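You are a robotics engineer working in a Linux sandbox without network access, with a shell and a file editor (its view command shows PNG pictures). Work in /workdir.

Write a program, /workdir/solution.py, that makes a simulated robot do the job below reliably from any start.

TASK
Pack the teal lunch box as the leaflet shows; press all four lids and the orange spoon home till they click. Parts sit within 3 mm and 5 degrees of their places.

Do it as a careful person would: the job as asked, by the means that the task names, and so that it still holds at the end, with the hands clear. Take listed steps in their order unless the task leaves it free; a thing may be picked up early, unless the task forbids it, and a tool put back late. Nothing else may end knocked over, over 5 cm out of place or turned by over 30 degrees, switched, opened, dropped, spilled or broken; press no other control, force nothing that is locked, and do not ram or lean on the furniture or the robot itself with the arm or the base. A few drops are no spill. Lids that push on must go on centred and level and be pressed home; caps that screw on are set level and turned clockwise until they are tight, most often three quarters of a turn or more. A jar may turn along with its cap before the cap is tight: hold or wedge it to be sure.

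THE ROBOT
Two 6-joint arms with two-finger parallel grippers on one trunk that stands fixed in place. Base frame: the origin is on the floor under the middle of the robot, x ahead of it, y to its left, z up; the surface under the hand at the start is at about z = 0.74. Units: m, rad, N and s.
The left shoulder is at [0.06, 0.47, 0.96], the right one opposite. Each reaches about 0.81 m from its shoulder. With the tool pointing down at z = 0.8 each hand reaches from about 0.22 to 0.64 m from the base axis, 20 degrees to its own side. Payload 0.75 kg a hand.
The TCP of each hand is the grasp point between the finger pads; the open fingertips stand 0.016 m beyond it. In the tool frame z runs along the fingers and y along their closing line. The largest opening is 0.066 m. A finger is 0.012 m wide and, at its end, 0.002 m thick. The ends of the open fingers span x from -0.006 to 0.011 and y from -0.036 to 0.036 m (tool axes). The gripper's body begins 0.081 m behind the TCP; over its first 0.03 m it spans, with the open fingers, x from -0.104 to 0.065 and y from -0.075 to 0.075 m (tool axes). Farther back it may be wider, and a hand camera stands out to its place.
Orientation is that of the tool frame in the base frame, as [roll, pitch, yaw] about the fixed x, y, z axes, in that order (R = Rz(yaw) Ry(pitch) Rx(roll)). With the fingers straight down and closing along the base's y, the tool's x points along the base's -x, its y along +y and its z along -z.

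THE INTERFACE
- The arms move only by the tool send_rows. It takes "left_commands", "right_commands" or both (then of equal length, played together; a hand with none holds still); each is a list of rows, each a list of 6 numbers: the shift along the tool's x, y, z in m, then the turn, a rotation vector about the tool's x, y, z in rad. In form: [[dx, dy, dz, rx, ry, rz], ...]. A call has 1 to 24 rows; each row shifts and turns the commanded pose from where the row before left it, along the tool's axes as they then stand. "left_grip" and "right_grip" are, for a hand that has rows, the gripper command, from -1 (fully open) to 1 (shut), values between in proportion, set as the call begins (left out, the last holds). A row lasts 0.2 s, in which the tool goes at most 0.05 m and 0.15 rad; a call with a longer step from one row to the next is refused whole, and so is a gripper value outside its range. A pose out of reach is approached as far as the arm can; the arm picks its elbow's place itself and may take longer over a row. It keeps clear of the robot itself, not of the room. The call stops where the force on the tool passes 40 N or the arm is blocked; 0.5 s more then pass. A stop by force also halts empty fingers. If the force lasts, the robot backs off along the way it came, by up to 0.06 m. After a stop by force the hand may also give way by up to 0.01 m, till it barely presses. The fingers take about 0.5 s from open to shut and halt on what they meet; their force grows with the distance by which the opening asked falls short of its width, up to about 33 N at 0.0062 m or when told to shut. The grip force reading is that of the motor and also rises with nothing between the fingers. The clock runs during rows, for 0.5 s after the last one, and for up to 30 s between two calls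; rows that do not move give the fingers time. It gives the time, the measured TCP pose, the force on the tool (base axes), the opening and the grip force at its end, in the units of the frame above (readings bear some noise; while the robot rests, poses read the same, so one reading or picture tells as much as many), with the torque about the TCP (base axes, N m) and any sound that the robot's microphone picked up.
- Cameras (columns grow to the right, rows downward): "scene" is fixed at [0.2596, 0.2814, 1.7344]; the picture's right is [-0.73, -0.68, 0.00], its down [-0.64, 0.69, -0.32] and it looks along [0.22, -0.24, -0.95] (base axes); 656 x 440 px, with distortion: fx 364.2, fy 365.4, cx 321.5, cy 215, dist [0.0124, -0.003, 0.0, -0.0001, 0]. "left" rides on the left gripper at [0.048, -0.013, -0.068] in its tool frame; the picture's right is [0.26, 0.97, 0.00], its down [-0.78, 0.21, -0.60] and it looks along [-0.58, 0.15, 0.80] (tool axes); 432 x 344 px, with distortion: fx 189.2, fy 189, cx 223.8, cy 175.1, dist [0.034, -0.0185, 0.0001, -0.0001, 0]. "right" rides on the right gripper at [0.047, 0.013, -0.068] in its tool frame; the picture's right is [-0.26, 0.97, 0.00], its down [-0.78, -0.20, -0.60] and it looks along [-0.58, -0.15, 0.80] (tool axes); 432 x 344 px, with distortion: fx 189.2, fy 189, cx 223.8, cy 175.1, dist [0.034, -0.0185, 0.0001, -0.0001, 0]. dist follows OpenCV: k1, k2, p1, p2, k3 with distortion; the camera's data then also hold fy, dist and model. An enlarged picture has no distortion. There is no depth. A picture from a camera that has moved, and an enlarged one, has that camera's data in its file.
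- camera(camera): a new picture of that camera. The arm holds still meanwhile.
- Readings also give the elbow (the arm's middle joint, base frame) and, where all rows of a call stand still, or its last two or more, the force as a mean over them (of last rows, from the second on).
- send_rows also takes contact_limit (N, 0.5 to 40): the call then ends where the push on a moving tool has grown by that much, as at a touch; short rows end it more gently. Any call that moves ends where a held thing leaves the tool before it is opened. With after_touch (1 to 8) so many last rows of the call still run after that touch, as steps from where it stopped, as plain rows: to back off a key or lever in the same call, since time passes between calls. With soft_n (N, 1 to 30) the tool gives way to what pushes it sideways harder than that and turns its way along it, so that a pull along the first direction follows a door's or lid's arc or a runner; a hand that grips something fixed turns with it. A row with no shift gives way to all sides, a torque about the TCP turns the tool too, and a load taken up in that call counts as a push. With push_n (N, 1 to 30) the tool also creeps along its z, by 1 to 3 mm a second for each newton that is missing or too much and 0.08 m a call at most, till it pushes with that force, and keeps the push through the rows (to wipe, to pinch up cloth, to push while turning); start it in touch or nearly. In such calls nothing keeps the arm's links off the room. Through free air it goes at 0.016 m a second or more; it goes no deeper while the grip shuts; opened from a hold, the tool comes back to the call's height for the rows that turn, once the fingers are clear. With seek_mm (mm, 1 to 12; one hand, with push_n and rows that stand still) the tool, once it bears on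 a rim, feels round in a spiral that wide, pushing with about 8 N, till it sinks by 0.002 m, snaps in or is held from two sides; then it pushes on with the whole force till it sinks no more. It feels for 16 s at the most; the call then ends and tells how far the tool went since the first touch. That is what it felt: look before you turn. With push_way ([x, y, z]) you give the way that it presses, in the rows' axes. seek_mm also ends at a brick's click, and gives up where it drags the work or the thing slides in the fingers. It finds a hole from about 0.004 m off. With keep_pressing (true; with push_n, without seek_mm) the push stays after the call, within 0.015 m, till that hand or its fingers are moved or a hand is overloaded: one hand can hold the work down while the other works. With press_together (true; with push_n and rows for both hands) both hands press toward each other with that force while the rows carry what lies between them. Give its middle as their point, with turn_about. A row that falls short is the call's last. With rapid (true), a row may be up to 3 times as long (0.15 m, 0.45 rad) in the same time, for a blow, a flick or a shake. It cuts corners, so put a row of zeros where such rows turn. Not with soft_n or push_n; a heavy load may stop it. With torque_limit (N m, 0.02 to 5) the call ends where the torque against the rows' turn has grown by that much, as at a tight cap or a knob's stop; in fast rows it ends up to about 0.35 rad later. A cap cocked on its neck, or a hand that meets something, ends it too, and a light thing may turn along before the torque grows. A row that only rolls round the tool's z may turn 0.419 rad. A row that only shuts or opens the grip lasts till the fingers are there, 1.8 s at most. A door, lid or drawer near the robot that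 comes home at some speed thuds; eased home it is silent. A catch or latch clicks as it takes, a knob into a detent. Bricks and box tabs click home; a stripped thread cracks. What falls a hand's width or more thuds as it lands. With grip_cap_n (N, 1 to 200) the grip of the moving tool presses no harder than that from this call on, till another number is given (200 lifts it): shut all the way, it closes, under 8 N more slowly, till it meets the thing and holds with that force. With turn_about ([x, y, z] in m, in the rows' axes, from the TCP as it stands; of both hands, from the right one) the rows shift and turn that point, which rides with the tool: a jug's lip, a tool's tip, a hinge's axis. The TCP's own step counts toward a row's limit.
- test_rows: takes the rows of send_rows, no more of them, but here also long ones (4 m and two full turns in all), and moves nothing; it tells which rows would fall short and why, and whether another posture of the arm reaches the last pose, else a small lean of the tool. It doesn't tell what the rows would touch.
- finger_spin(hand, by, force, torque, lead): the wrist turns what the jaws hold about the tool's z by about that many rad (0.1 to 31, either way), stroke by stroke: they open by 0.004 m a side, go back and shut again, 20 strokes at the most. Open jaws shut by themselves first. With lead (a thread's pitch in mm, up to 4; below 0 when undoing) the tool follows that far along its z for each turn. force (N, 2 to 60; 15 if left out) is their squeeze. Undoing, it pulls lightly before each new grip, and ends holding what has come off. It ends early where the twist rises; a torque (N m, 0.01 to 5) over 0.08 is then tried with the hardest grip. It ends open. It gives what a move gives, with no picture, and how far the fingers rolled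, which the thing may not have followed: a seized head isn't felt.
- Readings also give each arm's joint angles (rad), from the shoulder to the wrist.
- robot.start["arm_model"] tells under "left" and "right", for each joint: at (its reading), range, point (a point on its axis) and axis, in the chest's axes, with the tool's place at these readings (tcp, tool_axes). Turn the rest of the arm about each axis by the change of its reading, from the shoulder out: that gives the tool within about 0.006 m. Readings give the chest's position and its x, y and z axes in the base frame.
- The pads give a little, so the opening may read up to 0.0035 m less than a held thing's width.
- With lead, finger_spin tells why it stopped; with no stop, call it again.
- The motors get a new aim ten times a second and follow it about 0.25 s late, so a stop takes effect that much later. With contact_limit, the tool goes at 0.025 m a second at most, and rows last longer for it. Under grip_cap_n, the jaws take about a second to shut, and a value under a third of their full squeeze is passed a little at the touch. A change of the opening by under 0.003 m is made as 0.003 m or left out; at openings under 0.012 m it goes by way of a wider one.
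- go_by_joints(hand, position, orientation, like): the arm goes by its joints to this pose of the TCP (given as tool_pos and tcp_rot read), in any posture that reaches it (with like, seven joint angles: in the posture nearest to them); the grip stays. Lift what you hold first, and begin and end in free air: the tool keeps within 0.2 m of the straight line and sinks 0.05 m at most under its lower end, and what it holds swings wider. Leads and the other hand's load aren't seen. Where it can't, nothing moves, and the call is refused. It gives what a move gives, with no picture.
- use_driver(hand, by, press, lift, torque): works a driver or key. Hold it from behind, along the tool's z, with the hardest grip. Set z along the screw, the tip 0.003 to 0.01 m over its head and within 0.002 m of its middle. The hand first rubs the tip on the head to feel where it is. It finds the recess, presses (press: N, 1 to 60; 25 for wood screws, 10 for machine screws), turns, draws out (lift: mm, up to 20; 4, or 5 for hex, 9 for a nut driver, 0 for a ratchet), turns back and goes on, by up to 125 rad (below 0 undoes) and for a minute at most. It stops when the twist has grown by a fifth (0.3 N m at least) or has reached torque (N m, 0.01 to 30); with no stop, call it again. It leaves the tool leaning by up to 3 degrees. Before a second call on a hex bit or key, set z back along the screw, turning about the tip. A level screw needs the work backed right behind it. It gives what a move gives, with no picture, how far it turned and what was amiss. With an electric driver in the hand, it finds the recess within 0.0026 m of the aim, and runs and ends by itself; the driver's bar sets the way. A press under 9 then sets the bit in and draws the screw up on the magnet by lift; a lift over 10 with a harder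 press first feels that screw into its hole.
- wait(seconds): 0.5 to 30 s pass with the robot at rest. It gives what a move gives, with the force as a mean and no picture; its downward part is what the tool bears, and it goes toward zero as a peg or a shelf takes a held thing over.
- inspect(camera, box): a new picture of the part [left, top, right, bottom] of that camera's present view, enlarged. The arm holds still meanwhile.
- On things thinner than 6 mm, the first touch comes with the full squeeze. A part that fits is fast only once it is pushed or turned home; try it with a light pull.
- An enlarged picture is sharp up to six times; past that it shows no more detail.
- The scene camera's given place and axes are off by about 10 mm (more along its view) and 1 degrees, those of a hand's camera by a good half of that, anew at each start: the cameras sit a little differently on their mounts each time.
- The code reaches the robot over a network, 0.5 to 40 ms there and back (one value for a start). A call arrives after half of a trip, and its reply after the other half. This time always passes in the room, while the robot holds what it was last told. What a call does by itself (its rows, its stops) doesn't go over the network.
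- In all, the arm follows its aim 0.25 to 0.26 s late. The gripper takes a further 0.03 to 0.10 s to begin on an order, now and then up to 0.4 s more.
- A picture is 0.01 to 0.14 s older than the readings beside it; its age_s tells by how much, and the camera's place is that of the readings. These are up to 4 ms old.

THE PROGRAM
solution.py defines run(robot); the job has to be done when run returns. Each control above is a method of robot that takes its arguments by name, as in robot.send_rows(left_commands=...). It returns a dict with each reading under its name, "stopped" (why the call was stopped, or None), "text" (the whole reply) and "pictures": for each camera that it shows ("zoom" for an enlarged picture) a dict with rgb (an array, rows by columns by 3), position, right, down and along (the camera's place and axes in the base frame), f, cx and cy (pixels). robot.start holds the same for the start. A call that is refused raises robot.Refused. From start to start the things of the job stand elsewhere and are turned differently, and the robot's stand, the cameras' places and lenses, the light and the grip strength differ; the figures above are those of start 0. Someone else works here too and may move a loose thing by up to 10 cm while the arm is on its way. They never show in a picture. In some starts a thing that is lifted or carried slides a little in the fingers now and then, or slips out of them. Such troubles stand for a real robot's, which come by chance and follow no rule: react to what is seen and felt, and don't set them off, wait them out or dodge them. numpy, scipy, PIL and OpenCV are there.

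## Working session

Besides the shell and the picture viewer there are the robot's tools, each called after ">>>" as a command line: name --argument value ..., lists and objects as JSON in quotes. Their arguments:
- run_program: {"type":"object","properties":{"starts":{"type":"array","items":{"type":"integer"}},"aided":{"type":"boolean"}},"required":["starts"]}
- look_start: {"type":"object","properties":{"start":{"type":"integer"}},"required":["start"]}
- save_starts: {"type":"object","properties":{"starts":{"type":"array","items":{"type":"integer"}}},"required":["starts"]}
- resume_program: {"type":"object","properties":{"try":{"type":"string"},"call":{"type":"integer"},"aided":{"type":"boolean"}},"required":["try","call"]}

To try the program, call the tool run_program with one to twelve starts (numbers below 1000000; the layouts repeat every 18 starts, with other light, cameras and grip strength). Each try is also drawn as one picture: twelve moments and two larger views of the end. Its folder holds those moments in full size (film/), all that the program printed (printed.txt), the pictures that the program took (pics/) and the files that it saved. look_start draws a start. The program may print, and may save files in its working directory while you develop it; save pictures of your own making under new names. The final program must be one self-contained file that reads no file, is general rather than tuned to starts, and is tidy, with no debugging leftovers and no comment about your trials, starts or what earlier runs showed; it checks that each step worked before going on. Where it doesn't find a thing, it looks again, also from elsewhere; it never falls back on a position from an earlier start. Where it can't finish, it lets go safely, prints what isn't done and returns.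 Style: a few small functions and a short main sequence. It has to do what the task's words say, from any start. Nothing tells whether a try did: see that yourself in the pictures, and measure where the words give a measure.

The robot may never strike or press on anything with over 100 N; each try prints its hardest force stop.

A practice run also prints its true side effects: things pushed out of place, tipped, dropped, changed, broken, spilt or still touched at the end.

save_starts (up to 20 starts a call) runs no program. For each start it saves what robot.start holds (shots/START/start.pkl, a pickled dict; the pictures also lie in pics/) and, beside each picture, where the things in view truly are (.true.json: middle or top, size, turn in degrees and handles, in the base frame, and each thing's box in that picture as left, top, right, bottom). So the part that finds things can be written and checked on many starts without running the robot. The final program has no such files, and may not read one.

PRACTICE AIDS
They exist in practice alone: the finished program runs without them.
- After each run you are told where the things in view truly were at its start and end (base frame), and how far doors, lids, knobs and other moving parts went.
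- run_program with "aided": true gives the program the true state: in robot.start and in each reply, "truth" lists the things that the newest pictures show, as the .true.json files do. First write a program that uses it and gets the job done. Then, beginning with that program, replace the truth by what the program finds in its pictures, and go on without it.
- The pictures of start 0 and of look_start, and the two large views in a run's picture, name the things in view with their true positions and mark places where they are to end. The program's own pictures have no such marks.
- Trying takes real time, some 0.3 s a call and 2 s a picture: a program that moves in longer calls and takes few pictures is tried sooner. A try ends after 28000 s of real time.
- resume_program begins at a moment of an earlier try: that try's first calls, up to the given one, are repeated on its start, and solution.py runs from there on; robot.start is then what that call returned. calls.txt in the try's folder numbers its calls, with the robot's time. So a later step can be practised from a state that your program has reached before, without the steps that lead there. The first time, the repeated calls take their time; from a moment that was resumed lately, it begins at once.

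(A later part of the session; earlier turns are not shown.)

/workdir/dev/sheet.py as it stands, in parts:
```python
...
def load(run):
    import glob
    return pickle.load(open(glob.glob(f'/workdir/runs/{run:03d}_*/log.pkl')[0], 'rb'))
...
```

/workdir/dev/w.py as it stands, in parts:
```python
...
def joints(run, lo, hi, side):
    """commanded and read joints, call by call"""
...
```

```bash
cd /workdir && ./p <<'EOF'
from w import *
L = pickle.load(open('/workdir/runs/026_start111/log.pkl', 'rb'))
print(L[0][2]['arm_model']['right']['range'])
for i in list(range(143, 160)) + list(range(185, 202)) + list(range(268, 279)):
    nm, kw, r, _ = L[i]
    if nm == 'send_rows': print(i + 1, len(kw.get('right_commands', [])), np.array(r['right_joint angles']), np.array(r['right_tool_pos']) * 1000, np.array(r['right_tcp_rot']), [l for l in r['text'].split('\n') if not l.startswith(('left', 'right', 'time', 'chest'))][:2].__repr__()[:150])
joints('026_start111', 147, 153, 'right')
EOF
```

```text
[[-3.05433, 3.05433], [-1.81514, 1.22173], [0.0, 0.0], [0.03491, 3.10669], [-3.05433, 3.05433], [-1.8326, 2.19911], [-3.05433, 3.05433]]
145 3 [ 0.36  1.18  0.    0.73  1.03  0.99 -1.77] [ 625.5 -103.8  803.6] [-2.88  0.92 -1.38] []
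146 2 [ 0.36  1.2   0.    0.71  1.02  0.99 -1.77] [ 624.4 -104.2  792.4] [-2.9   0.91 -1.39] []
147 3 [ 0.36  1.2   0.    0.71  1.02  0.99 -1.76] [ 624.4 -103.9  792.4] [-2.91  0.91 -1.4 ] []
148 24 [ 0.35  1.21  0.    0.69  1.01  1.06 -1.66] [ 617.5 -109.7  793.3] [-3.08  0.93 -1.54] []
149 18 [ 0.34  1.22  0.    0.68  1.    1.12 -1.6 ] [ 611.  -115.1  793.4] [ 3.07  0.93 -1.65] []
150 10 [ 0.34  1.18  0.    0.69  0.98  1.14 -1.55] [ 610.5 -115.6  812.8] [ 3.04  0.92 -1.67] []
151 19 [ 0.81  0.56  0.    1.66  1.06  0.04 -1.  ] [471.4 -26.6 878.9] [ 3.03  0.9  -2.43] []
154 24 [ 0.62  1.18  0.    0.52 -0.01  1.65 -0.96] [ 514.1 -149.3  784.4] [ 2.98 -0.13 -1.55] []
155 24 [ 0.69  0.73  0.    1.26  1.22  0.6  -1.49] [496.3  27.9 917. ] [ 3.06  1.03 -1.87] []
156 17 [ 0.94  0.49  0.    1.77  3.05  0.15 -3.02] [406.9  14.5 901.9] [ 3.06  1.03 -2.27] []
157 24 [ 0.94  0.46  0.    1.78  2.29  0.11 -2.3 ] [393.9  13.3 904.2] [ 3.07  0.97 -2.19] []
158 24 [ 0.93  0.43  0.    1.78  2.93  0.12 -3.03] [410.1   9.1 927.1] [-3.    1.04 -2.02] []
159 24 [ 1.31  0.43  0.    1.8  -0.58  0.6   1.04] [245.3 -14.5 848.1] [-3.09  0.5  -2.42] []
160 6 [ 1.38  0.48  0.    1.72 -0.64  0.78  1.23] [235.6 -13.9 845. ] [-3.01  0.49 -2.54] []
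186 11 [ 1.39  0.5   0.    1.72 -0.68  0.77  1.31] [231.5  -9.3 840.1] [-3.02  0.51 -2.57] []
187 24 [ 1.24  0.48  0.    1.65 -0.66  0.85  1.17] [308.2 -32.  867.7] [-2.95  0.52 -2.62] []
188 10 [ 1.24  0.52  0.    1.63 -0.68  0.84  1.21] [311.8 -28.8 857.7] [-2.96  0.53 -2.64] []
189 24 [ 1.17  0.25  0.    1.92 -0.33  0.82  0.55] [ 265.9 -107.4  875.5] [-2.98  0.24 -2.3 ] []
190 24 [ 1.24  0.21  0.    2.09 -0.61  0.69  1.04] [ 256.5 -125.2  861.3] [-2.95  0.41 -2.45] []
191 9 [ 1.27  0.19  0.    2.14 -0.73  0.67  1.24] [ 254.1 -126.8  864.4] [-2.96  0.48 -2.51] []
192 10 [ 1.06 -0.09  0.    2.08 -0.04  1.06 -0.14] [ 223.9 -190.1  943.7] [-3.09  0.09 -1.92] []
193 24 [ 0.76  0.08  0.    1.66 -0.    1.69 -0.88] [ 293.9 -248.6 1012.8] [ 2.92 -0.18 -1.48] []
194 24 [ 0.72 -0.02  0.    1.75  0.07  1.56 -0.68] [ 292.8 -250.  1014.2] [ 2.99 -0.08 -1.74] []
195 24 [ 0.69 -0.14  0.    1.87  0.09  1.41 -0.46] [ 289.9 -255.1 1020.4] [ 3.06  0.05 -2.  ] []
196 24 [ 0.73 -0.27  0.    2.02  0.    1.24 -0.23] [ 286.1 -267.7 1012.3] [-3.11  0.15 -2.18] []
197 24 [ 0.83 -0.36  0.    2.09 -0.1   1.1   0.11] [ 280.7 -255.  1026.4] [-3.07  0.32 -2.38] []
198 24 [ 0.99 -0.46  0.    2.2  -0.38  1.01  0.57] [ 275.3 -258.2 1031.4] [-3.    0.51 -2.55] []
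199 14 [ 0.79 -0.29  0.    1.59  0.29  1.82 -0.8 ] [ 206.7 -244.5 1152.9] [ 2.97  0.22 -1.5 ] []
200 23 [ 0.67  0.1   0.    1.12  0.3   2.19 -1.05] [ 278.7 -235.  1169.7] [ 2.79  0.12 -1.31] []
269 2 [ 1.66 -0.02  0.    2.49 -1.27  0.86  2.07] [ 179.1 -173.5  895.5] [-2.94  0.84 -2.49] []
270 2 [ 1.66  0.01  0.    2.5  -1.3   0.85  2.12] [ 179.4 -174.3  886.5] [-2.94  0.84 -2.49] []
271 2 [ 1.66  0.04  0.    2.51 -1.34  0.83  2.18] [ 178.5 -173.6  876.4] [-2.95  0.84 -2.49] []
272 2 [ 1.66  0.08  0.    2.52 -1.39  0.83  2.25] [ 178.8 -174.9  866.6] [-2.95  0.85 -2.48] []
273 2 [ 1.66  0.12  0.    2.53 -1.44  0.83  2.31] [ 179.8 -173.6  859. ] [-2.95  0.86 -2.48] []
274 2 [ 1.66  0.13  0.    2.53 -1.48  0.82  2.35] [ 181.2 -173.   855.8] [-2.95  0.87 -2.48] []
275 2 [ 1.66  0.13  0.    2.53 -1.48  0.82  2.35] [ 181.3 -173.   855.7] [-2.95  0.87 -2.48] []
276 3 [ 1.66  0.14  0.    2.54 -1.46  0.81  2.35] [ 179.  -175.7  849.8] [-2.96  0.84 -2.49] ['heard: thud']
277 7 [ 1.61 -0.09  0.    2.7  -1.45  0.78  2.27] [ 190.5 -224.2  875.2] [-2.98  0.85 -2.5 ] []
278 3 [ 1.61 -0.09  0.    2.7  -1.45  0.78  2.27] [ 190.6 -224.4  875.2] [-2.98  0.85 -2.5 ] []
279 13 [ 0.9  -0.25  0.    2.12  0.41  0.62 -0.56] [ 267.1 -131.1 1027.4] [ 3.09  0.72 -1.95] []
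lead [[-5, -23, 2, -3, -3, -8], [2, 2, 15, 3, -6, 10]] q [ 0.36  1.18  0.73  1.03  0.99 -1.77]
147 3 aim [-8 23 -9 -8 -5 -2] q [  1  27 -19  -4   1   9] aim-q [ -8  -4  10  -4  -7 -11] [626.34 -93.37 779.77]
148 24 aim [-16  31 -30 -27  69 105] q [-11  32 -36 -19  70 109] aim-q [-5 -1  6 -8 -1 -4] [618.39 -99.04 780.65]
149 18 aim [-26  32 -34 -36 128 168] q [-21  39 -52 -30 131 175] aim-q [-5 -7 18 -6 -3 -7] [ 610.85 -104.49  780.71]
150 10 aim [-26 -36 -18 -45 143 215] q [-22   1 -43 -43 153 219] aim-q [ -4 -38  26  -2 -10  -4] [ 610.21 -104.89  799.98]
151 19 aim [  990  -336   398 -1983   121  3559] q [ 451 -621  932   32 -952  771] aim-q [  539   285  -534 -2015  1073  2789] [478.08 -18.53 866.06]
```

```bash
cd /workdir && ./p <<'EOF'
from w import *
L = pickle.load(open('/workdir/runs/026_start111/log.pkl', 'rb'))
for i in (150, 153, 155): print({k: v for k, v in L[i][2].items() if k not in ('truth', 'pictures', 'text') and not k.startswith(('left', 'chest'))}); 
print(L[150][2]['text'][:1500])
print(np.array(L[150][1]['right_commands']).round(3))
import collections
c = collections.Counter()
for d in sorted(glob.glob('/workdir/runs/02[56]*/log.pkl')):
    for e in pickle.load(open(d, 'rb')):
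        for k in e[2]:
            if not k.startswith(('left_', 'right_', 'chest')) and k not in ('truth', 'pictures', 'text', 'time', 'stopped'): c[k[:70]] += 1
print(c)
EOF
```

```text
{'stopped': None, 'time': 283.0, 'right_tool_pos': [0.4714, -0.0266, 0.8789], 'right_tcp_rot': [3.034, 0.9, -2.426], 'right_force': [2.6, 1.6, -2.4], 'right_moment': [-0.02, 0.05, 0.01], 'right_grip_width': 0.0018, 'right_grip_force': 30.0, 'right_joint angles': [0.812, 0.555, 0.0, 1.663, 1.059, 0.038, -1.002], 'right_elbow': [0.2037, -0.3191, 1.1839], 'right hand out of reach, approached as far as the arm can': "row 10 (row 10: the arm can't take that pose from this posture; short by 0.018 m and 0.07 rad)", "right joints allow a turn about the tool's z of": [4.189, -2.793]}
{'stopped': None, 'time': 288.5, 'right_tool_pos': [0.5141, -0.1493, 0.7844], 'right_tcp_rot': [2.978, -0.131, -1.553], 'right_force': [-0.8, 1.2, 20.8], 'right_moment': [0.05, -0.06, -0.16], 'right_grip_width': 0.0018, 'right_grip_force': 30.0, 'right_joint angles': [0.62, 1.18, 0.0, 0.524, -0.014, 1.648, -0.958], 'right_elbow': [0.3039, -0.296, 1.0191], 'right hand out of reach, approached as far as the arm can': 'row 13 (row 13: joint 2 at its end (1 is at the shoulder); short by 0.01 m and 0.14 rad)', "right joints allow a turn about the tool's z of": [4.014, -2.094]}
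{'stopped': None, 'time': 296.7, 'right_tool_pos': [0.4069, 0.0145, 0.9019], 'right_tcp_rot': [3.063, 1.028, -2.272], 'right_force': [2.8, 2.6, -1.7], 'right_moment': [-0.04, 0.04, -0.03], 'right_grip_width': 0.0018, 'right_grip_force': 30.1, 'right_joint angles': [0.944, 0.49, 0.0, 1.772, 3.053, 0.15, -3.016], 'right_elbow': [0.1739, -0.3129, 1.1962], 'right hand out of reach, approached as far as the arm can': 'row 12 (row 12: joint 4 at its end (1 is at the shoulder); short by 0.005 m and 0.017 rad)', "right joints allow a turn about the tool's z of": [5.934, 0.0]}
time: 283.0
left_tool_pos: [0.2221, 0.3102, 1.0281]
left_tcp_rot: [3.084, 0.763, 2.231]
left_force: [0.2, 0.3, 0.1]
left_moment: [0.02, -0.01, 0.04]
left_grip_width: 0.0135
left_grip_force: 0.1
left_joint angles: [0.702, -0.951, 0.0, 2.557, 0.126, 0.782, -0.243]
left_elbow: [-0.0999, 0.6051, 1.183]
right_tool_pos: [0.4714, -0.0266, 0.8789]
right_tcp_rot: [3.034, 0.9, -2.426]
right_force: [2.6, 1.6, -2.4]
right_moment: [-0.02, 0.05, 0.01]
right_grip_width: 0.0018
right_grip_force: 30.0
right_joint angles: [0.812, 0.555, 0.0, 1.663, 1.059, 0.038, -1.002]
right_elbow: [0.2037, -0.3191, 1.1839]
right hand out of reach, approached as far as the arm can: row 10 (row 10: the arm can't take that pose from this posture; short by 0.018 m and 0.07 rad)
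right joints allow a turn about the tool's z of: [4.189, -2.793]
chest position: [0.0001, 0.0003, 0.96]
chest axes: [[1.0, 0.0, 0.0], [0.0, 1.0, 0.0], [0.0, 0.0, 1.0]]
[[-0.01  0.   -0.01 -0.01  0.    0.01]
 [-0.03  0.   -0.02  0.   -0.   -0.  ]
 [-0.02 -0.   -0.01  0.01 -0.01 -0.01]
 [-0.    0.02  0.01  0.04 -0.    0.03]
 [-0.01  0.03  0.01  0.1  -0.    0.08]
 [-0.    0.03  0.01  0.1  -0.    0.1 ]
 [-0.    0.03  0.01  0.1  -0.    0.08]
 [ 0.    0.03  0.    0.1  -0.    0.08]
 [ 0.    0.03  0.    0.1  -0.    0.07]
 [ 0.    0.03 -0.    0.09 -0.    0.08]
 [ 0.01  0.03  0.    0.1   0.01  0.08]
 [ 0.01  0.03 -0.01  0.1  -0.    0.09]
 [ 0.01  0.02 -0.01  0.1  -0.    0.08]
 [ 0.01  0.02 -0.01  0.1  -0.    0.08]
 [ 0.01  0.02 -0.01  0.1  -0.    0.08]
 [ 0.01  0.01 -0.01  0.05 -0.    0.04]
 [ 0.   -0.    0.    0.   -0.    0.  ]
 [ 0.   -0.    0.    0.01 -0.   -0.01]
 [ 0.    0.    0.    0.    0.    0.  ]]
Counter({"left joints allow a turn about the tool's z of": 7357, "right joints allow a turn about the tool's z of": 4131, '0.98 times; it has an f, cx and cy of its own': 2420, '2.92 times; it has an f, cx and cy of its own': 240, '2.90 times; it has an f, cx and cy of its own': 237, '2.88 times; it has an f, cx and cy of its own': 196, '3.00 times; it has an f, cx and cy of its own': 128, '2.94 times; it has an f, cx and cy of its own': 123, '2.86 times; it has an f, cx and cy of its own': 106, 'heard': 89, '2.84 times; it has an f, cx and cy of its own': 73, '2.77 times; it has an f, cx and cy of its own': 64, '2.79 times; it has an f, cx and cy of its own': 60, '2.81 times; it has an f, cx and cy of its own': 46, '2.72 times; it has an f, cx and cy of its own': 44, '3.02 times; it has an f, cx and cy of its own': 44, '2.98 times; it has an f, cx and cy of its own': 41, '2.83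 times; it has an f, cx and cy of its own': 41, '2.70 times; it has an f, cx and cy of its own': 34, '4.00 times; it has an f, cx and cy of its own': 33, '2.74 times; it has an f, cx and cy of its own': 32, '2.64 times; it has an f, cx and cy of its own': 30, '2.75 times; it has an f, cx and cy of its own': 27, '2.96 times; it has an f, cx and cy of its own': 27, '2.65 times; it has an f, cx and cy of its own': 23, '2.67 times; it has an f, cx and cy of its own': 21, 'arm_model': 20, '2.59 times; it has an f, cx and cy of its own': 19, '2.69 times; it has an f, cx and cy of its own': 16, '2.62 times; it has an f, cx and cy of its own': 16, '2.19 times; it has an f, cx and cy of its own': 12, '2.44 times; it has an f, cx and cy of its own': 11, '3.84 times; it has an f, cx and cy of its own': 11, '2.50 times; it has an f, cx and cy of its own': 10, '2.68 times; it has an f, cx and cy of its own': 10, '1.86 times; it has an f, cx and cy of its own': 10, '2.60 times; it has an f, cx and cy of its own': 10, '2.93 times; it has an f, cx and cy of its own': 10, '2.48 times; it has an f, cx and cy of its own': 10, '2.57 times; it has an f, cx and cy of its own': 9, '1.68 times; it has an f, cx and cy of its own': 9, '2.56 times; it has an f, cx and cy of its own': 9, '2.80 times; it has an f, cx and cy of its own': 9, '2.49 times; it has an f, cx and cy of its own': 9, 'right hand out of reach, approached as far as the arm can': 9, '3.47 times; it has an f, cx and cy of its own': 8, '2.01 times; it has an f, cx and cy of its own': 8, '2.46 times; it has an f, cx and cy of its own': 7, '1.71 times; it has an f, cx and cy of its own': 7, '2.52 times; it has an f, cx and cy of its own': 7, '2.47 times; it has an f, cx and cy of its own': 7, '1.96 times; it has an f, cx and cy of its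 own': 7, '2.53 times; it has an f, cx and cy of its own': 7, '2.54 times; it has an f, cx and cy of its own': 7, '2.03 times; it has an f, cx and cy of its own': 7, '1.72 times; it has an f, cx and cy of its own': 6, '2.40 times; it has an f, cx and cy of its own': 6, '2.35 times; it has an f, cx and cy of its own': 6, '2.02 times; it has an f, cx and cy of its own': 6, '1.61 times; it has an f, cx and cy of its own': 6, '2.97 times; it has an f, cx and cy of its own': 6, '3.37 times; it has an f, cx and cy of its own': 6, '2.82 times; it has an f, cx and cy of its own': 5, '2.43 times; it has an f, cx and cy of its own': 5, '3.04 times; it has an f, cx and cy of its own': 5, '1.74 times; it has an f, cx and cy of its own': 5, '2.78 times; it has an f, cx and cy of its own': 5, '2.21 times; it has an f, cx and cy of its own': 5, '3.20 times; it has an f, cx and cy of its own': 5, '2.20 times; it has an f, cx and cy of its own': 4, '1.70 times; it has an f, cx and cy of its own': 4, '2.42 times; it has an f, cx and cy of its own': 4, '3.29 times; it has an f, cx and cy of its own': 4, '2.32 times; it has an f, cx and cy of its own': 4, '2.18 times; it has an f, cx and cy of its own': 4, '1.66 times; it has an f, cx and cy of its own': 4, '3.01 times; it has an f, cx and cy of its own': 4, '1.62 times; it has an f, cx and cy of its own': 4, '1.59 times; it has an f, cx and cy of its own': 4, '3.17 times; it has an f, cx and cy of its own': 4, '3.05 times; it has an f, cx and cy of its own': 4, '3.32 times; it has an f, cx and cy of its own': 4, '3.27 times; it has an f, cx and cy of its own': 4, '1.77 times; it has an f, cx and cy of its own': 3, '2.16 times; it has an f, cx and cy of its own': 3, '2.27 times; it has an f, cx and cy of its own': 3, '1.80 times; it has an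 f, cx and cy of its own': 3, '1.75 times; it has an f, cx and cy of its own': 3, '1.60 times; it has an f, cx and cy of its own': 3, '1.73 times; it has an f, cx and cy of its own': 3, '2.76 times; it has an f, cx and cy of its own': 3, '1.55 times; it has an f, cx and cy of its own': 3, '3.92 times; it has an f, cx and cy of its own': 3, '2.39 times; it has an f, cx and cy of its own': 3, '1.91 times; it has an f, cx and cy of its own': 3, '3.13 times; it has an f, cx and cy of its own': 3, '3.71 times; it has an f, cx and cy of its own': 3, '2.00 times; it has an f, cx and cy of its own': 3, '1.58 times; it has an f, cx and cy of its own': 3, '3.38 times; it has an f, cx and cy of its own': 3, '3.75 times; it has an f, cx and cy of its own': 3, '2.99 times; it has an f, cx and cy of its own': 3, '1.76 times; it has an f, cx and cy of its own': 2, '1.49 times; it has an f, cx and cy of its own': 2, '3.98 times; it has an f, cx and cy of its own': 2, '3.73 times; it has an f, cx and cy of its own': 2, '3.91 times; it has an f, cx and cy of its own': 2, '1.84 times; it has an f, cx and cy of its own': 2, '2.33 times; it has an f, cx and cy of its own': 2, '1.79 times; it has an f, cx and cy of its own': 2, '3.99 times; it has an f, cx and cy of its own': 2, '2.24 times; it has an f, cx and cy of its own': 2, '4.01 times; it has an f, cx and cy of its own': 2, '1.88 times; it has an f, cx and cy of its own': 2, '3.03 times; it has an f, cx and cy of its own': 2, '2.51 times; it has an f, cx and cy of its own': 2, '2.36 times; it has an f, cx and cy of its own': 2, '1.52 times; it has an f, cx and cy of its own': 2, '1.47 times; it has an f, cx and cy of its own': 2, '1.50 times; it has an f, cx and cy of its own': 2, '2.89 times; it has an f, cx and cy of its own': 2, '1.24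 times; it has an f, cx and cy of its own': 2, '1.45 times; it has an f, cx and cy of its own': 2, '1.57 times; it has an f, cx and cy of its own': 2, '2.85 times; it has an f, cx and cy of its own': 2, '1.82 times; it has an f, cx and cy of its own': 2, '1.69 times; it has an f, cx and cy of its own': 2, '3.22 times; it has an f, cx and cy of its own': 2, '1.63 times; it has an f, cx and cy of its own': 2, '2.25 times; it has an f, cx and cy of its own': 2, '1.95 times; it has an f, cx and cy of its own': 2, '3.10 times; it has an f, cx and cy of its own': 2, '3.82 times; it has an f, cx and cy of its own': 2, '2.04 times; it has an f, cx and cy of its own': 2, '2.41 times; it has an f, cx and cy of its own': 2, '2.22 times; it has an f, cx and cy of its own': 2, '2.30 times; it has an f, cx and cy of its own': 2, '2.38 times; it has an f, cx and cy of its own': 2, '1.93 times; it has an f, cx and cy of its own': 2, '1.85 times; it has an f, cx and cy of its own': 2, '3.30 times; it has an f, cx and cy of its own': 2, '3.33 times; it has an f, cx and cy of its own': 2, '3.40 times; it has an f, cx and cy of its own': 2, '1.64 times; it has an f, cx and cy of its own': 2, '3.07 times; it has an f, cx and cy of its own': 2, '3.09 times; it has an f, cx and cy of its own': 2, '3.86 times; it has an f, cx and cy of its own': 2, '3.88 times; it has an f, cx and cy of its own': 2, '1.53 times; it has an f, cx and cy of its own': 2, '3.42 times; it has an f, cx and cy of its own': 2, '3.34 times; it has an f, cx and cy of its own': 2, '3.31 times; it has an f, cx and cy of its own': 2, '3.68 times; it has an f, cx and cy of its own': 1, 'stopped in row 4 (right hand)': 1, '3.87 times; it has an f, cx and cy of its own': 1, '2.29 times; it has an f, cx and cy of its own': 1, '2.15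 times; it has an f, cx and cy of its own': 1, '1.90 times; it has an f, cx and cy of its own': 1, '2.10 times; it has an f, cx and cy of its own': 1, '1.38 times; it has an f, cx and cy of its own': 1, '2.87 times; it has an f, cx and cy of its own': 1, '1.27 times; it has an f, cx and cy of its own': 1, '2.71 times; it has an f, cx and cy of its own': 1, '2.73 times; it has an f, cx and cy of its own': 1, '2.34 times; it has an f, cx and cy of its own': 1, '2.37 times; it has an f, cx and cy of its own': 1, '2.23 times; it has an f, cx and cy of its own': 1, '1.51 times; it has an f, cx and cy of its own': 1, '1.30 times; it has an f, cx and cy of its own': 1, '3.25 times; it has an f, cx and cy of its own': 1, '1.28 times; it has an f, cx and cy of its own': 1, '1.83 times; it has an f, cx and cy of its own': 1, '1.42 times; it has an f, cx and cy of its own': 1, 'stopped in row 7 (left hand)': 1, '1.81 times; it has an f, cx and cy of its own': 1, '1.32 times; it has an f, cx and cy of its own': 1, '1.56 times; it has an f, cx and cy of its own': 1, '3.11 times; it has an f, cx and cy of its own': 1, '1.25 times; it has an f, cx and cy of its own': 1, '1.48 times; it has an f, cx and cy of its own': 1, '1.65 times; it has an f, cx and cy of its own': 1, '2.58 times; it has an f, cx and cy of its own': 1, '3.16 times; it has an f, cx and cy of its own': 1, '3.35 times; it has an f, cx and cy of its own': 1, '1.87 times; it has an f, cx and cy of its own': 1, '1.92 times; it has an f, cx and cy of its own': 1, '3.21 times; it has an f, cx and cy of its own': 1, '3.93 times; it has an f, cx and cy of its own': 1, '3.67 times; it has an f, cx and cy of its own': 1, '2.13 times; it has an f, cx and cy of its own': 1, '2.12 times; it has an f, cx and cy of its own': 1, '3.49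 times; it has an f, cx and cy of its own': 1, '3.63 times; it has an f, cx and cy of its own': 1, '3.48 times; it has an f, cx and cy of its own': 1, '1.97 times; it has an f, cx and cy of its own': 1, '2.28 times; it has an f, cx and cy of its own': 1, '3.19 times; it has an f, cx and cy of its own': 1, '3.45 times; it has an f, cx and cy of its own': 1, '3.44 times; it has an f, cx and cy of its own': 1, '1.31 times; it has an f, cx and cy of its own': 1, 'stopped in row 18 (left hand)': 1, '3.50 times; it has an f, cx and cy of its own': 1, 'stopped in row 10 (left hand)': 1, '1.39 times; it has an f, cx and cy of its own': 1, '3.53 times; it has an f, cx and cy of its own': 1, '2.55 times; it has an f, cx and cy of its own': 1, '2.06 times; it has an f, cx and cy of its own': 1, '3.74 times; it has an f, cx and cy of its own': 1, '2.95 times; it has an f, cx and cy of its own': 1, '2.45 times; it has an f, cx and cy of its own': 1, '3.65 times; it has an f, cx and cy of its own': 1, '3.79 times; it has an f, cx and cy of its own': 1})
```

```bash
cd /workdir && ./show 026_start106 3 203r 211r 218r 238r 242r 263r; ./p <<'EOF'
from w import *
L = pickle.load(open('/workdir/runs/026_start106/log.pkl', 'rb'))
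last = None
for i, e in enumerate(L[:265]):
    c = [(x['centre'], x['yaw'], x.get('tilt')) for x in e[2].get('truth') or [] if x['name'] in ('short divider', 'orange spoon', 'grey drying tray') and x['centre'][0] > 0.42 and -0.14 < x['centre'][1] < 0]
    if len(c) > 1 and c != last: print(i + 1, c); last = c
EOF
```

```text
1 [([0.58, -0.07, 0.767], -91.0, 0), ([0.478, -0.128, 0.749], -91.0, 0)]
52 [([0.58, -0.07, 0.767], -91.0, 0), ([0.493, -0.071, 0.749], -91.0, 0)]
125 [([0.581, -0.07, 0.767], -91.0, 2), ([0.493, -0.071, 0.749], -91.0, 0)]
126 [([0.58, -0.071, 0.767], -91.0, 3), ([0.493, -0.072, 0.749], -91.0, 0)]
206 [([0.579, -0.071, 0.767], -91.0, 5), ([0.493, -0.072, 0.749], -91.0, 0)]
208 [([0.577, -0.072, 0.767], -91.0, 6), ([0.491, -0.073, 0.749], -91.0, 0)]
```

View /workdir/pics/a.png

```text
The path /workdir/pics/a.png does not exist. Please provide a valid path.
```

```bash
cd /workdir && wc -l src/*.py && cat src/10_basics.py src/40_arm.py
```

```text
  124 src/10_basics.py
  195 src/20_shapes.py
  286 src/30_vision.py
  366 src/40_arm.py
  182 src/50_bench.py
  176 src/60_plan.py
  362 src/70_work.py
   66 src/80_jobs.py
   35 src/90_main.py
 1792 total
"""Packs the teal lunch box as its leaflet shows.

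The hand cameras fit the outlines of known shapes to their pictures. This keeps one map of all things and tells where
each hand truly is in it. One hand fetches a part and puts it in while the other one watches.
"""
from collections import namedtuple
from contextlib import suppress
from dataclasses import astuple, dataclass, replace
from itertools import combinations, product, takewhile

import cv2
import numpy as np
from scipy.spatial import ConvexHull
from scipy.spatial.transform import Rotation

MM = 0.001
DEG = np.pi / 180
TABLE = 0.74
inv = np.linalg.inv
norm = np.linalg.norm


class Trouble(Exception):
    """A step did not work."""


class BadHold(Trouble):
    """A thing has to be set down and taken anew."""


# ---------------------------------------------------------------- poses

def turn(vector):
    return cv2.Rodrigues(np.array(vector, float))[0]


def about_x(angle):
    return turn((angle, 0, 0))


def about_y(angle):
    return turn((0, angle, 0))


def about_z(angle):
    return turn((0, 0, angle))


def pose(position=(0, 0, 0), rotation=np.eye(3)):
    matrix = np.eye(4)
    matrix[:3, :3], matrix[:3, 3] = rotation, position
    return matrix


def flat(x, y, z, yaw=0.0):
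    return pose((x, y, z), about_z(yaw))


def raised(matrix, height):
    return pose((0, 0, height)) @ matrix


def at(x=0, y=0, z=0, yaw=0, tilt=0):
    """A pose given in mm and degrees."""
    return pose(np.array([x, y, z]) * MM, about_z(yaw * DEG) @ about_y(tilt * DEG))


def about(point, rotation):
    return pose(point - rotation @ point, rotation)


def yaw_of(matrix):
    return np.arctan2(matrix[1, 0] - matrix[0, 1], matrix[0, 0] + matrix[1, 1])


def wrap(angle, period=2 * np.pi):
    return (angle + period / 2) % period - period / 2


def apply(matrix, points):
    return np.asarray(points) @ matrix[:3, :3].T + matrix[:3, 3]


def apply_each(matrices, points):
    return points @ matrices[..., :3, :3].swapaxes(-1, -2) + matrices[..., None, :3, 3]


def offset(a, b):
    """Shift and turn, in the outer axes, that lead from pose a to pose b."""
    return np.concatenate([b[:3, 3] - a[:3, 3], Rotation.from_matrix(b[:3, :3] @ a[:3, :3].T).as_rotvec()])


def moved(a, step):
    return pose(a[:3, 3] + step[:3], turn(step[3:]) @ a[:3, :3])


def spread(*values):
    """Three lengths in mm and three angles in degrees, in m and rad."""
    return np.array(values, float) * np.repeat([MM, DEG], 3)


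def grid(reaches, steps):
    """Points about the origin, so far along each axis and so far apart."""
    axes = [np.arange(-(reach // step), reach // step + 1) * step for reach, step in np.broadcast(reaches, steps)]
    return np.stack(np.meshgrid(*axes), -1).reshape(-1, len(axes))


class Frame:
    """A pose, in the room or in a parent frame."""

    found = True

    def __init__(self, local, parent=None):
        self.local, self.parent = local, parent

    @property
    def pose(self):
        return self.local if self.parent is None else self.parent.pose @ self.local

    def chain(self):
        return [self] + (self.parent.chain() if self.parent else [])

    def attach(self, parent):
        self.local, self.parent = (inv(parent.pose) @ self.pose if parent else self.pose), parent


# ---------------------------------------------------------------- arms and hands

FAST, GENTLE, SLOW = 0.2, 0.06, 0.025  # m/s
TIP = np.array([3.8, 0, 16]) * MM  # the point between the fingertips
WIDE_OPEN = 65.9 * MM
ARM_JOINTS = np.array([1, 1, 1, 0, 0, 0])
WRIST_BAND = 0.009  # the wrist moves in jerks of about this size


class Link:
    """The robot's controls, with a count of the clicks that it has heard."""

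    def __init__(self, robot):
        self.robot, self.start, self.clicks = robot, robot.start, 0

    def call(self, control, **arguments):
        try:
            reply = getattr(self.robot, control)(**arguments)
        except self.robot.Refused as refusal:
            raise Trouble(f"the robot refused: {refusal}") from refusal
        self.clicks += any(sound in str(reply.get("heard")) for sound in ("snap", "click"))
        return reply


class Arm:
    """Kinematics of one arm, and moves that allow for the sag and the friction of its joints. Poses are as read."""

    STIFFNESS = np.array([43, 230, 180, 12, 60, 10])
    LEAD = np.array([[-5, -23, -7, -8, -12, -5], [5, 6, 15, 5, -2, 7]]) * 1e-3  # of a falling and a rising joint's aim

    def __init__(self, robot, side):
        self.robot, self.side, self.sign = robot, side, 1 if side == "right" else -1
        model = robot.start["arm_model"][side]
        shoulder, elbow, wrist = np.array(model["point"])[[1, 3, 5]]
        self.shoulder = shoulder + robot.start["chest position"]
        self.upper, self.fore, self.length = norm(elbow - shoulder), norm(wrist - elbow), norm(model["tcp"] - wrist)
        self.bend = np.arctan2(norm((elbow - shoulder)[:2]), (elbow - shoulder)[2]) - model["at"][1]
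        self.limits = np.delete(model["range"], 2, axis=0).T
        self.lead = self.LEAD
        self.note(robot.start)
        self.command = self.read

    def note(self, reply):
        """Takes the joint angles from both kinds of reading."""
        joints = np.delete(reply[self.side + "_joint angles"], 2)
        tool = pose(reply[self.side + "_tool_pos"], Rotation.from_euler("xyz", reply[self.side + "_tcp_rot"]).as_matrix())
        weights = np.repeat([3, 0.6], 3)
        slopes = self.jacobian(joints) * weights[:, None]
        self.q = joints + np.linalg.solve(slopes.T @ slopes + np.eye(6), slopes.T @ (weights * offset(self.forward(joints), tool)))
        self.read, self.width = self.forward(self.q), reply[self.side + "_grip_width"]

    def forward(self, q):
        base = about_z(self.sign * q[0])
        upper, fore = base @ about_y(q[1] + self.bend), base @ about_y(q[1] + q[2])
        tool = fore @ about_z(self.sign * q[3]) @ about_y(q[4]) @ about_z(self.sign * q[5])
        return pose(self.shoulder + self.upper * upper[:, 2] + self.fore * fore[:, 2] + self.length * tool[:, 2], tool)

    def jacobian(self, q, spot=(0, 0, 0)):
        """How a spot on the tool shifts and turns with each joint."""
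        here, *near = (self.forward(q + step) @ pose(spot) for step in 1e-5 * np.eye(7, 6, -1))
        return np.array([offset(here, there) for there in near]).T / 1e-5

    def solve(self, tool):
        """Joint angles for a tool pose, with the arm stretched toward it if it is too far."""
        to_wrist = tool[:3, 3] - self.length * tool[:3, 2] - self.shoulder
        heading, distance = np.arctan2(to_wrist[1], to_wrist[0]), norm(to_wrist)
        slope = np.arctan2(norm(to_wrist[:2]), to_wrist[2])
        upper, fore = (np.arccos(min((a * a + distance ** 2 - b * b) / (2 * a * distance), 1))
                       for a, b in ((self.upper, self.fore), (self.fore, self.upper)))
        m = (about_z(heading) @ about_y(slope + fore)).T @ tool[:3, :3]
        return np.array([self.sign * heading, slope - upper - self.bend, upper + fore + self.bend,
                         self.sign * np.arctan2(m[1, 2], m[0, 2]), np.arccos(min(m[2, 2], 1)),
                         self.sign * np.arctan2(m[2, 1], -m[2, 0])])

    def slack(self, q):
        """How far the joints stay from their ends, from a stretched arm and from a straight wrist."""
        return min((q - self.limits[0]).min(), (self.limits[1] - q).min(), (q[2] - self.bend - 0.12) / 2, q[4] - 0.15)

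    def nearest(self, tool):
        """Joint angles for a tool pose that is drawn toward the shoulder as far as it is out of reach."""
        inward = (self.shoulder - tool[:3, 3]) * (1, 1, 0)
        for share in np.arange(0, 0.3, 0.002):
            q = self.solve(pose(share * inward) @ tool)
            if q[1] < self.limits[1, 1] - 0.015 and q[2] > self.bend + 0.14:
                break
        return q

    def way(self, start, goal, speed):
        """Joint angles, row by row, for a straight way on which the tool turns about the vertical as its wrist allows."""
        shift, change = goal[:3, 3] - start[:3, 3], goal[:3, :3] @ start[:3, :3].T
        short = yaw_of(change)
        tilt, ways = Rotation.from_matrix(about_z(-short) @ change).as_rotvec(), []
        for spin in (short, short - np.copysign(2 * np.pi, short))[:1 + (abs(short) > 0.05)]:
            count = int(max(norm(shift), 0.3 * (abs(spin) + norm(tilt))) / (0.2 * speed)) + 1
            steps = np.r_[0.5, np.ones(count - 1), 0.5] if speed > SLOW else np.ones(count)
            ways.append([self.nearest(pose(start[:3, 3] + s * shift, about_z(s * spin) @ turn(s * tilt) @ start[:3, :3]))
                         for s in np.cumsum(steps) / count])
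        return min(ways, key=lambda way: np.abs(np.diff([self.solve(start)] + way, axis=0)).sum())

    def send(self, aims, **options):
        """Commands these joint angles, row by row."""
        rows = []
        for aim in aims:
            step = offset(self.command, self.forward(np.clip(aim, self.limits[0] + 0.004, self.limits[1] - 0.004)))
            parts = int(max(norm(step[:3]) / 0.049, norm(step[3:]) / 0.148)) + 1
            for _ in range(parts):
                rows.append((step.reshape(2, 3) @ self.command[:3, :3] / parts).ravel().tolist())
                self.command = moved(self.command, step / parts)
        for first in range(0, len(rows), 24):
            reply = self.robot.call("send_rows", **{self.side + "_commands": rows[first:first + 24]}, **options)
            self.note(reply)
            if reply["stopped"]:
                self.command = self.read
                raise Trouble(f"the {self.side} arm was stopped: {reply['stopped']}")

    def aims(self, way):
        """For each step of a way, aims that lead the joints by what they need to turn in that sense; and the last senses.

        Where the shoulder or the elbow turns back in a slow move, its friction is first taken up gently.
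        """
        steps, aim, last, sense = [], self.solve(self.command), self.q, np.zeros(6)
        for q in way:
            step = (q - last) * (np.abs(q - last) > 0.001)
            sense = np.where(step != 0, np.sign(step), sense)
            lead = np.where(sense > 0, self.lead[1], self.lead[0])
            slack = np.where(sense != 0, last + lead - aim, 0)
            gently = np.abs(slack[1:3]).max() > 0.014 and np.abs(step[:3]).max() < 0.025
            steps.append([aim + share * slack for share in (0.4, 0.75, 1) if gently] + [np.where(sense != 0, q + lead, aim)])
            aim, last = steps[-1][-1], last + step
        return steps, sense

    def steady(self, way, spot, wrist, band):
        """The way of a spot on the tool, with a wrist that keeps its angles while they are within band of the right ones."""
        slopes, steadied = self.jacobian(way[-1], spot)[:3, :3], []
        for q in way:
            wrist = np.clip(wrist, q[3:] - band, q[3:] + band)
            arm, place = q[:3], apply(self.forward(q), spot)
            for _ in range(3):
                arm = arm + np.linalg.solve(slopes, place - apply(self.forward(np.r_[arm, wrist]), spot))
                arm[2] = max(arm[2], self.bend + 0.1)
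            steadied.append(np.r_[arm, wrist])
        return np.array(steadied)

    def swoop(self, top, goal, spot, wrist):
        """Comes down from top to goal with the wrist at these angles, and learns the other joints' leads from how it ends."""
        descent = [self.nearest(top)] + self.way(top, goal, SLOW)
        for _ in range(3):
            wrong = np.abs(wrist - self.q[3:]) > WRIST_BAND
            if wrong.any() or norm((apply(self.read, spot) - apply(top, spot))[:2]) > 4 * MM:
                way = self.way(self.read, top, GENTLE)
                way.append(self.steady(descent[:1], spot, np.where(wrong, wrist, self.q[3:]), np.inf)[0])
                self.follow(np.vstack([self.steady(way[:-1], spot, self.q[3:], 0.06), way[-1]]), learn=np.r_[0, 0, 0, wrong])
        ascent, descent = (self.steady(way, spot, self.q[3:], np.inf) for way in (self.way(self.read, top, GENTLE), descent))
        way = np.vstack([ascent, descent[[0, 0, 0]], descent])
        if abs(descent[-1, 0] - self.q[0]) < 0.0006:
            way[:, 0] = self.q[0]
        else:
            way[len(ascent):, 0] = descent[-1, 0]
            way[len(ascent):len(ascent) + 3, 0] -= (0.014, 0.014, 0.007)
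        self.follow(way, learn=ARM_JOINTS)

    def follow(self, way, learn=0):
        """Goes along a way. The joints to learn adapt their leads to how they end."""
        steps, sense = self.aims(way)
        self.send(sum(steps, []) + steps[-1][-1:])
        change = 0.7 * learn * np.clip(way[-1] - self.q, -0.012, 0.012) * np.array([sense < 0, sense > 0])
        self.lead = np.clip(self.lead + change, self.LEAD - 0.018, self.LEAD + 0.018)

    def relax(self):
        """Takes all strain off the tool where it stands."""
        self.send(np.linspace(self.solve(self.command), self.q + self.LEAD.mean(0), 4)[1:])

    def press(self, force, spot):
        """Presses down with a spot on the tool, harder and harder, till something clicks or gives way."""
        lag = -self.jacobian(self.q, spot)[2] / self.STIFFNESS
        start, clicks, height = self.q + self.LEAD.mean(0), self.robot.clicks, apply(self.read, spot)[2]
        try:
            for newtons in np.arange(4, force + 1, 4):
                self.send([start + (newtons - 2) * lag, start + newtons * lag])
                if self.robot.clicks > clicks or apply(self.read, spot)[2] < height - 18 * MM:
                    break
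        except Trouble:
            pass  # the robot's own limit on force has ended the push
        self.relax()


class Eye:
    """A camera on a tool, whose pose in the map is in some doubt, from 0 to 1."""

    def mount(self, robot, side, tool):
        self.robot, self.side, self.lens, self.load = robot, side, robot.start["pictures"][side], None
        axes = Rotation.from_matrix(np.transpose([self.lens[key] for key in ("right", "down", "along")])).as_matrix()
        place = pose(self.lens["position"], axes)
        self.tool = tool or Frame(place)
        self.camera = Frame(inv(self.tool.pose) @ place, self.tool)

    def picture(self, points=None):
        """A picture of the whole view, or of the part of it that shows these points."""
        whole = Picture(self.lens, self.camera)
        size, middle = whole.size, whole.size / 2
        if points is not None:
            pixels = np.clip(whole.project(points)[0], 0, size)
            size = size * np.clip(((np.ptp(pixels, axis=0) + 10 + 24 * self.doubt) / size).max(), 0.25, 1)
            middle = np.clip((pixels.min(0) + pixels.max(0)) / 2, size / 2, whole.size - size / 2)
        box = np.round(np.r_[middle - size / 2, middle + size / 2]).astype(int).tolist()
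        return Picture(self.robot.call("inspect", camera=self.side, box=box)["pictures"]["zoom"], self.camera)


class Overhead(Eye):
    """The fixed camera above the table."""

    def __init__(self, robot):
        self.mount(robot, "scene", None)
        self.doubt, self.fingers = 1, []

    def spread(self):
        return spread(4, 4, 12, 0.25, 0.25, 0.8) * (0.2 + self.doubt)

    def trust(self, doubt):
        self.doubt = doubt


class Hand(Arm, Eye):
    """An arm with its gripper and camera. Poses are those of the map: the bias is what the readings lack."""

    OPENINGS = (0, 4, 15.8, 33.1, 50, 65.9), (1, 0.9, 0.5, 0, -0.5, -1)

    def __init__(self, robot, side):
        self.memories, self.tool = [(np.eye(4), np.zeros(6), 1.0)], Frame(np.eye(4))  # readings with their bias and its doubt
        self.fingers, self.palm = [Body("finger", finger_shape(way)) for way in (1, -1)], Body("palm", palm_shape())
        self.parts = self.fingers + [self.palm]
        self.edges = [np.vstack([piece.edges(spacing) for piece in part.pieces])
                      for part, spacing in zip(self.parts, (4 * MM, 4 * MM, 12 * MM))]
        for part in self.parts:
            part.parent = self.tool
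        self.forearm = Body("forearm", forearm_shape())
        super().__init__(robot, side)
        self.mount(robot, side, self.tool)

    def note(self, reply):
        super().note(reply)
        self.bias, self.doubt = self.recall(self.read)
        self.tool.local = moved(self.read, self.bias)
        for finger, way in zip(self.fingers, (1, -1)):
            finger.local = pose((0, way * self.width / 2, 0))
        axes = about_z(self.sign * self.q[0]) @ about_y(self.q[1] + self.q[2] + np.pi)
        self.forearm.local = pose(apply(self.tool.pose, (0, 0, -self.length)), axes)

    def recall(self, tool):
        """The bias that was seen nearest to a tool pose, and the doubt in it."""
        readings, biases, doubts = map(np.array, zip(*self.memories))
        doubts += 4 * norm((readings - tool)[:, :3, 3], axis=1) + 0.5 * norm((readings - tool)[:, :3, :3], axis=(1, 2))
        return biases[doubts.argmin()], min(doubts.min(), 1)

    def spread(self):
        """How far off the tool's pose may be."""
        return spread(8, 8, 8, 1.8, 1.8, 1.8) * (0.12 + self.doubt)

    def trust(self, doubt):
        """Takes the tool's fitted pose as true, with some doubt left. What was seen before counts for less."""
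        self.bias, self.doubt = offset(self.read, self.tool.local), doubt
        self.memories = [(read, bias, max(old, 0.4, doubt) + 0.002) for read, bias, old in self.memories] + [(self.read, self.bias, doubt)]

    def reading(self, tool):
        return moved(tool, -self.recall(moved(tool, -self.bias))[0])

    def hull(self, width=None):
        """Points all over the gripper and its load, in the tool's axes."""
        half = (0, (self.width if width is None else width) / 2, 0)
        parts = [self.edges[0] + half, self.edges[1] - half, self.edges[2]]
        if self.load and width is None:
            parts += [apply(self.load.local, piece.edges(4 * MM)) for piece in self.load.pieces if piece.planes is not None]
        return np.vstack(parts)

    def strain(self, tools):
        """What it costs to take each of these tool poses: little, unless the arm is stretched or the wrist straight or wound up."""
        to_wrist = tools[..., :3, 3] - self.length * tools[..., :3, 2] - self.bias[:3] - self.shoulder
        distance, span = norm(to_wrist[..., :2], axis=-1), norm(to_wrist, axis=-1)
        roll, lean = ((to_wrist[..., :2] * tools[..., :2, axis]).sum(-1) / distance for axis in (0, 2))
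        roll /= norm(tools[..., :2, 0], axis=-1)
        fore = np.arccos(np.minimum((self.fore ** 2 + span ** 2 - self.upper ** 2) / (2 * self.fore * span), 1))
        bend = np.arctan2(-lean, -tools[..., 2, 2]) + np.pi - np.arctan2(distance, to_wrist[..., 2]) - fore
        return ((np.maximum(distance - 0.535, 0) / 0.025) ** 2 + (np.maximum(0.5 - bend, 0) / 0.1) ** 2 + 0.3 * (1 + roll)
                + 40 * ((distance > 0.59) | (roll > 0.85) | (bend < 0.2)))

    def route(self, goals, speed):
        stops = [self.read] + [self.reading(goal) for goal in goals]
        return [self.way(start, goal, speed) for start, goal in zip(stops, stops[1:])]

    def go(self, *goals, speed=GENTLE):
        self.follow(sum(self.route(goals, speed), []))

    def approach(self, top, goal, onward, spot, play):
        """Comes down on goal the same slow way again and again, till a spot on the tool ends within play of its place.

        The wrist is already set for the onward pose, so that it need not move on the way there.
        """
        for _ in range(4):
            self.swoop(self.reading(top), self.reading(goal), spot, self.nearest(self.reading(onward))[3:])
            if self.miss(goal, spot) < play:
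                break
        if self.miss(goal, spot) > 7 * MM:
            raise BadHold(f"the {self.side} hand does not get to where it should")

    def miss(self, goal, spot):
        """How far a spot on the tool lies from where it would with the tool at goal. Height counts for less."""
        return norm((apply(self.tool.pose, spot) - apply(goal, spot)) * (1, 1, 0.3))

    def lower(self, spot, *goals):
        """Brings a spot on the tool down through the goals in short stages. Tells whether nothing held it up."""
        stages = [stage for way in self.route(goals, SLOW) for stage in np.array_split(way, (len(way) + 1) // 2)]
        still = np.abs(stages[-1][-1] - self.q)[3:].max() < 3.5 * WRIST_BAND
        way = self.steady(np.vstack(stages), spot, self.q[3:], np.inf if still else 1.5 * WRIST_BAND)
        way[:, 0] = np.where(np.maximum.accumulate(np.abs(way[:, 0] - self.q[0])) < 0.002, self.q[0], way[:, 0])
        steps, slopes, trim = self.aims(way)[0], self.jacobian(way[-1], spot)[:3, :3], np.zeros(3)
        for stage in stages:
            self.send([aim + np.r_[np.linalg.solve(slopes, trim), 0, 0, 0] for _ in stage for aim in steps.pop(0)])
            miss = apply(self.forward(stage[-1]), spot) - apply(self.read, spot)
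            if miss[2] < -5 * MM:
                return False
            trim = np.clip(trim + 0.6 * miss, -3 * MM, 3 * MM)
        return True

    def wriggle(self, spot, goal, sway):
        """Takes a spot on the tool a short way down, while the arm's turn and the wrist's bend sway it to and fro."""
        way = self.steady(np.linspace(self.q, self.nearest(self.reading(goal)), 21)[1:], spot, self.q[3:], np.inf)
        swing = np.linalg.solve(self.jacobian(self.q, spot)[:2, [0, 4]], sway[:2])
        way[:, [0, 4]] += np.outer(np.sin(np.arange(1, 21) * np.pi / 4), swing)
        self.follow(way)

    def shift(self, goal, spot):
        """Takes a spot on the tool a short way, with a still wrist."""
        self.follow(self.steady(self.route([goal], SLOW)[0], spot, self.q[3:], np.inf))

    def holds(self, width):
        return max(width - 5 * MM, 0.9 * MM) < self.width < width + 4 * MM

    def grip(self, width, squeeze=200):
        order = float(np.interp(width / MM, *self.OPENINGS))
        self.send([self.solve(self.command)] * (3 if squeeze > 8 else 9), grip_cap_n=squeeze, **{self.side + "_grip": order})

    def view(self, spot, distance, elevation, aside=0):
        """The tool pose from which the camera sees spot clear of the fingers, drawn toward the shoulder if need be."""
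        x, y, _ = spot - self.shoulder
        eye = spot - distance * about_z(np.arctan2(y, x) + aside * DEG) @ about_y(elevation * DEG)[:, 0]
        for _ in range(30):
            x, y, z = spot - eye
            rotation = about_z(np.arctan2(y, x)) @ about_y(np.pi / 2 + np.arctan2(-z, np.hypot(x, y)) + 17 * DEG)
            tool = pose(eye - rotation @ self.camera.local[:3, 3], rotation)
            if self.slack(self.solve(self.reading(tool))) > 0.15:
                break
            eye = eye + 0.04 * (self.shoulder + (0.2, 0, 0.15) - eye)
        return tool

    def find_mount(self):
        """Finds from the empty fingers how the camera sits on the gripper. Tells whether they showed well enough."""
        picture = self.picture()
        guess, lines = Guess({self.camera: spread(5, 5, 5, 0.4, 0.4, 0.4)}), trace(picture, self.fingers, self.parts, spacing=2)
        shifts, _ = best_shifts([(picture, lines, 1)], grid([15 * MM] * 3, 1.2 * MM), 3)
        self.camera.local = pose(-shifts[0] @ self.tool.pose[:3, :3]) @ self.camera.local
        found = min(match.share for match in fit([picture], self.fingers, self.parts, guess).values()) > 0.55
        if not found:
            guess.undo()
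        return found
```

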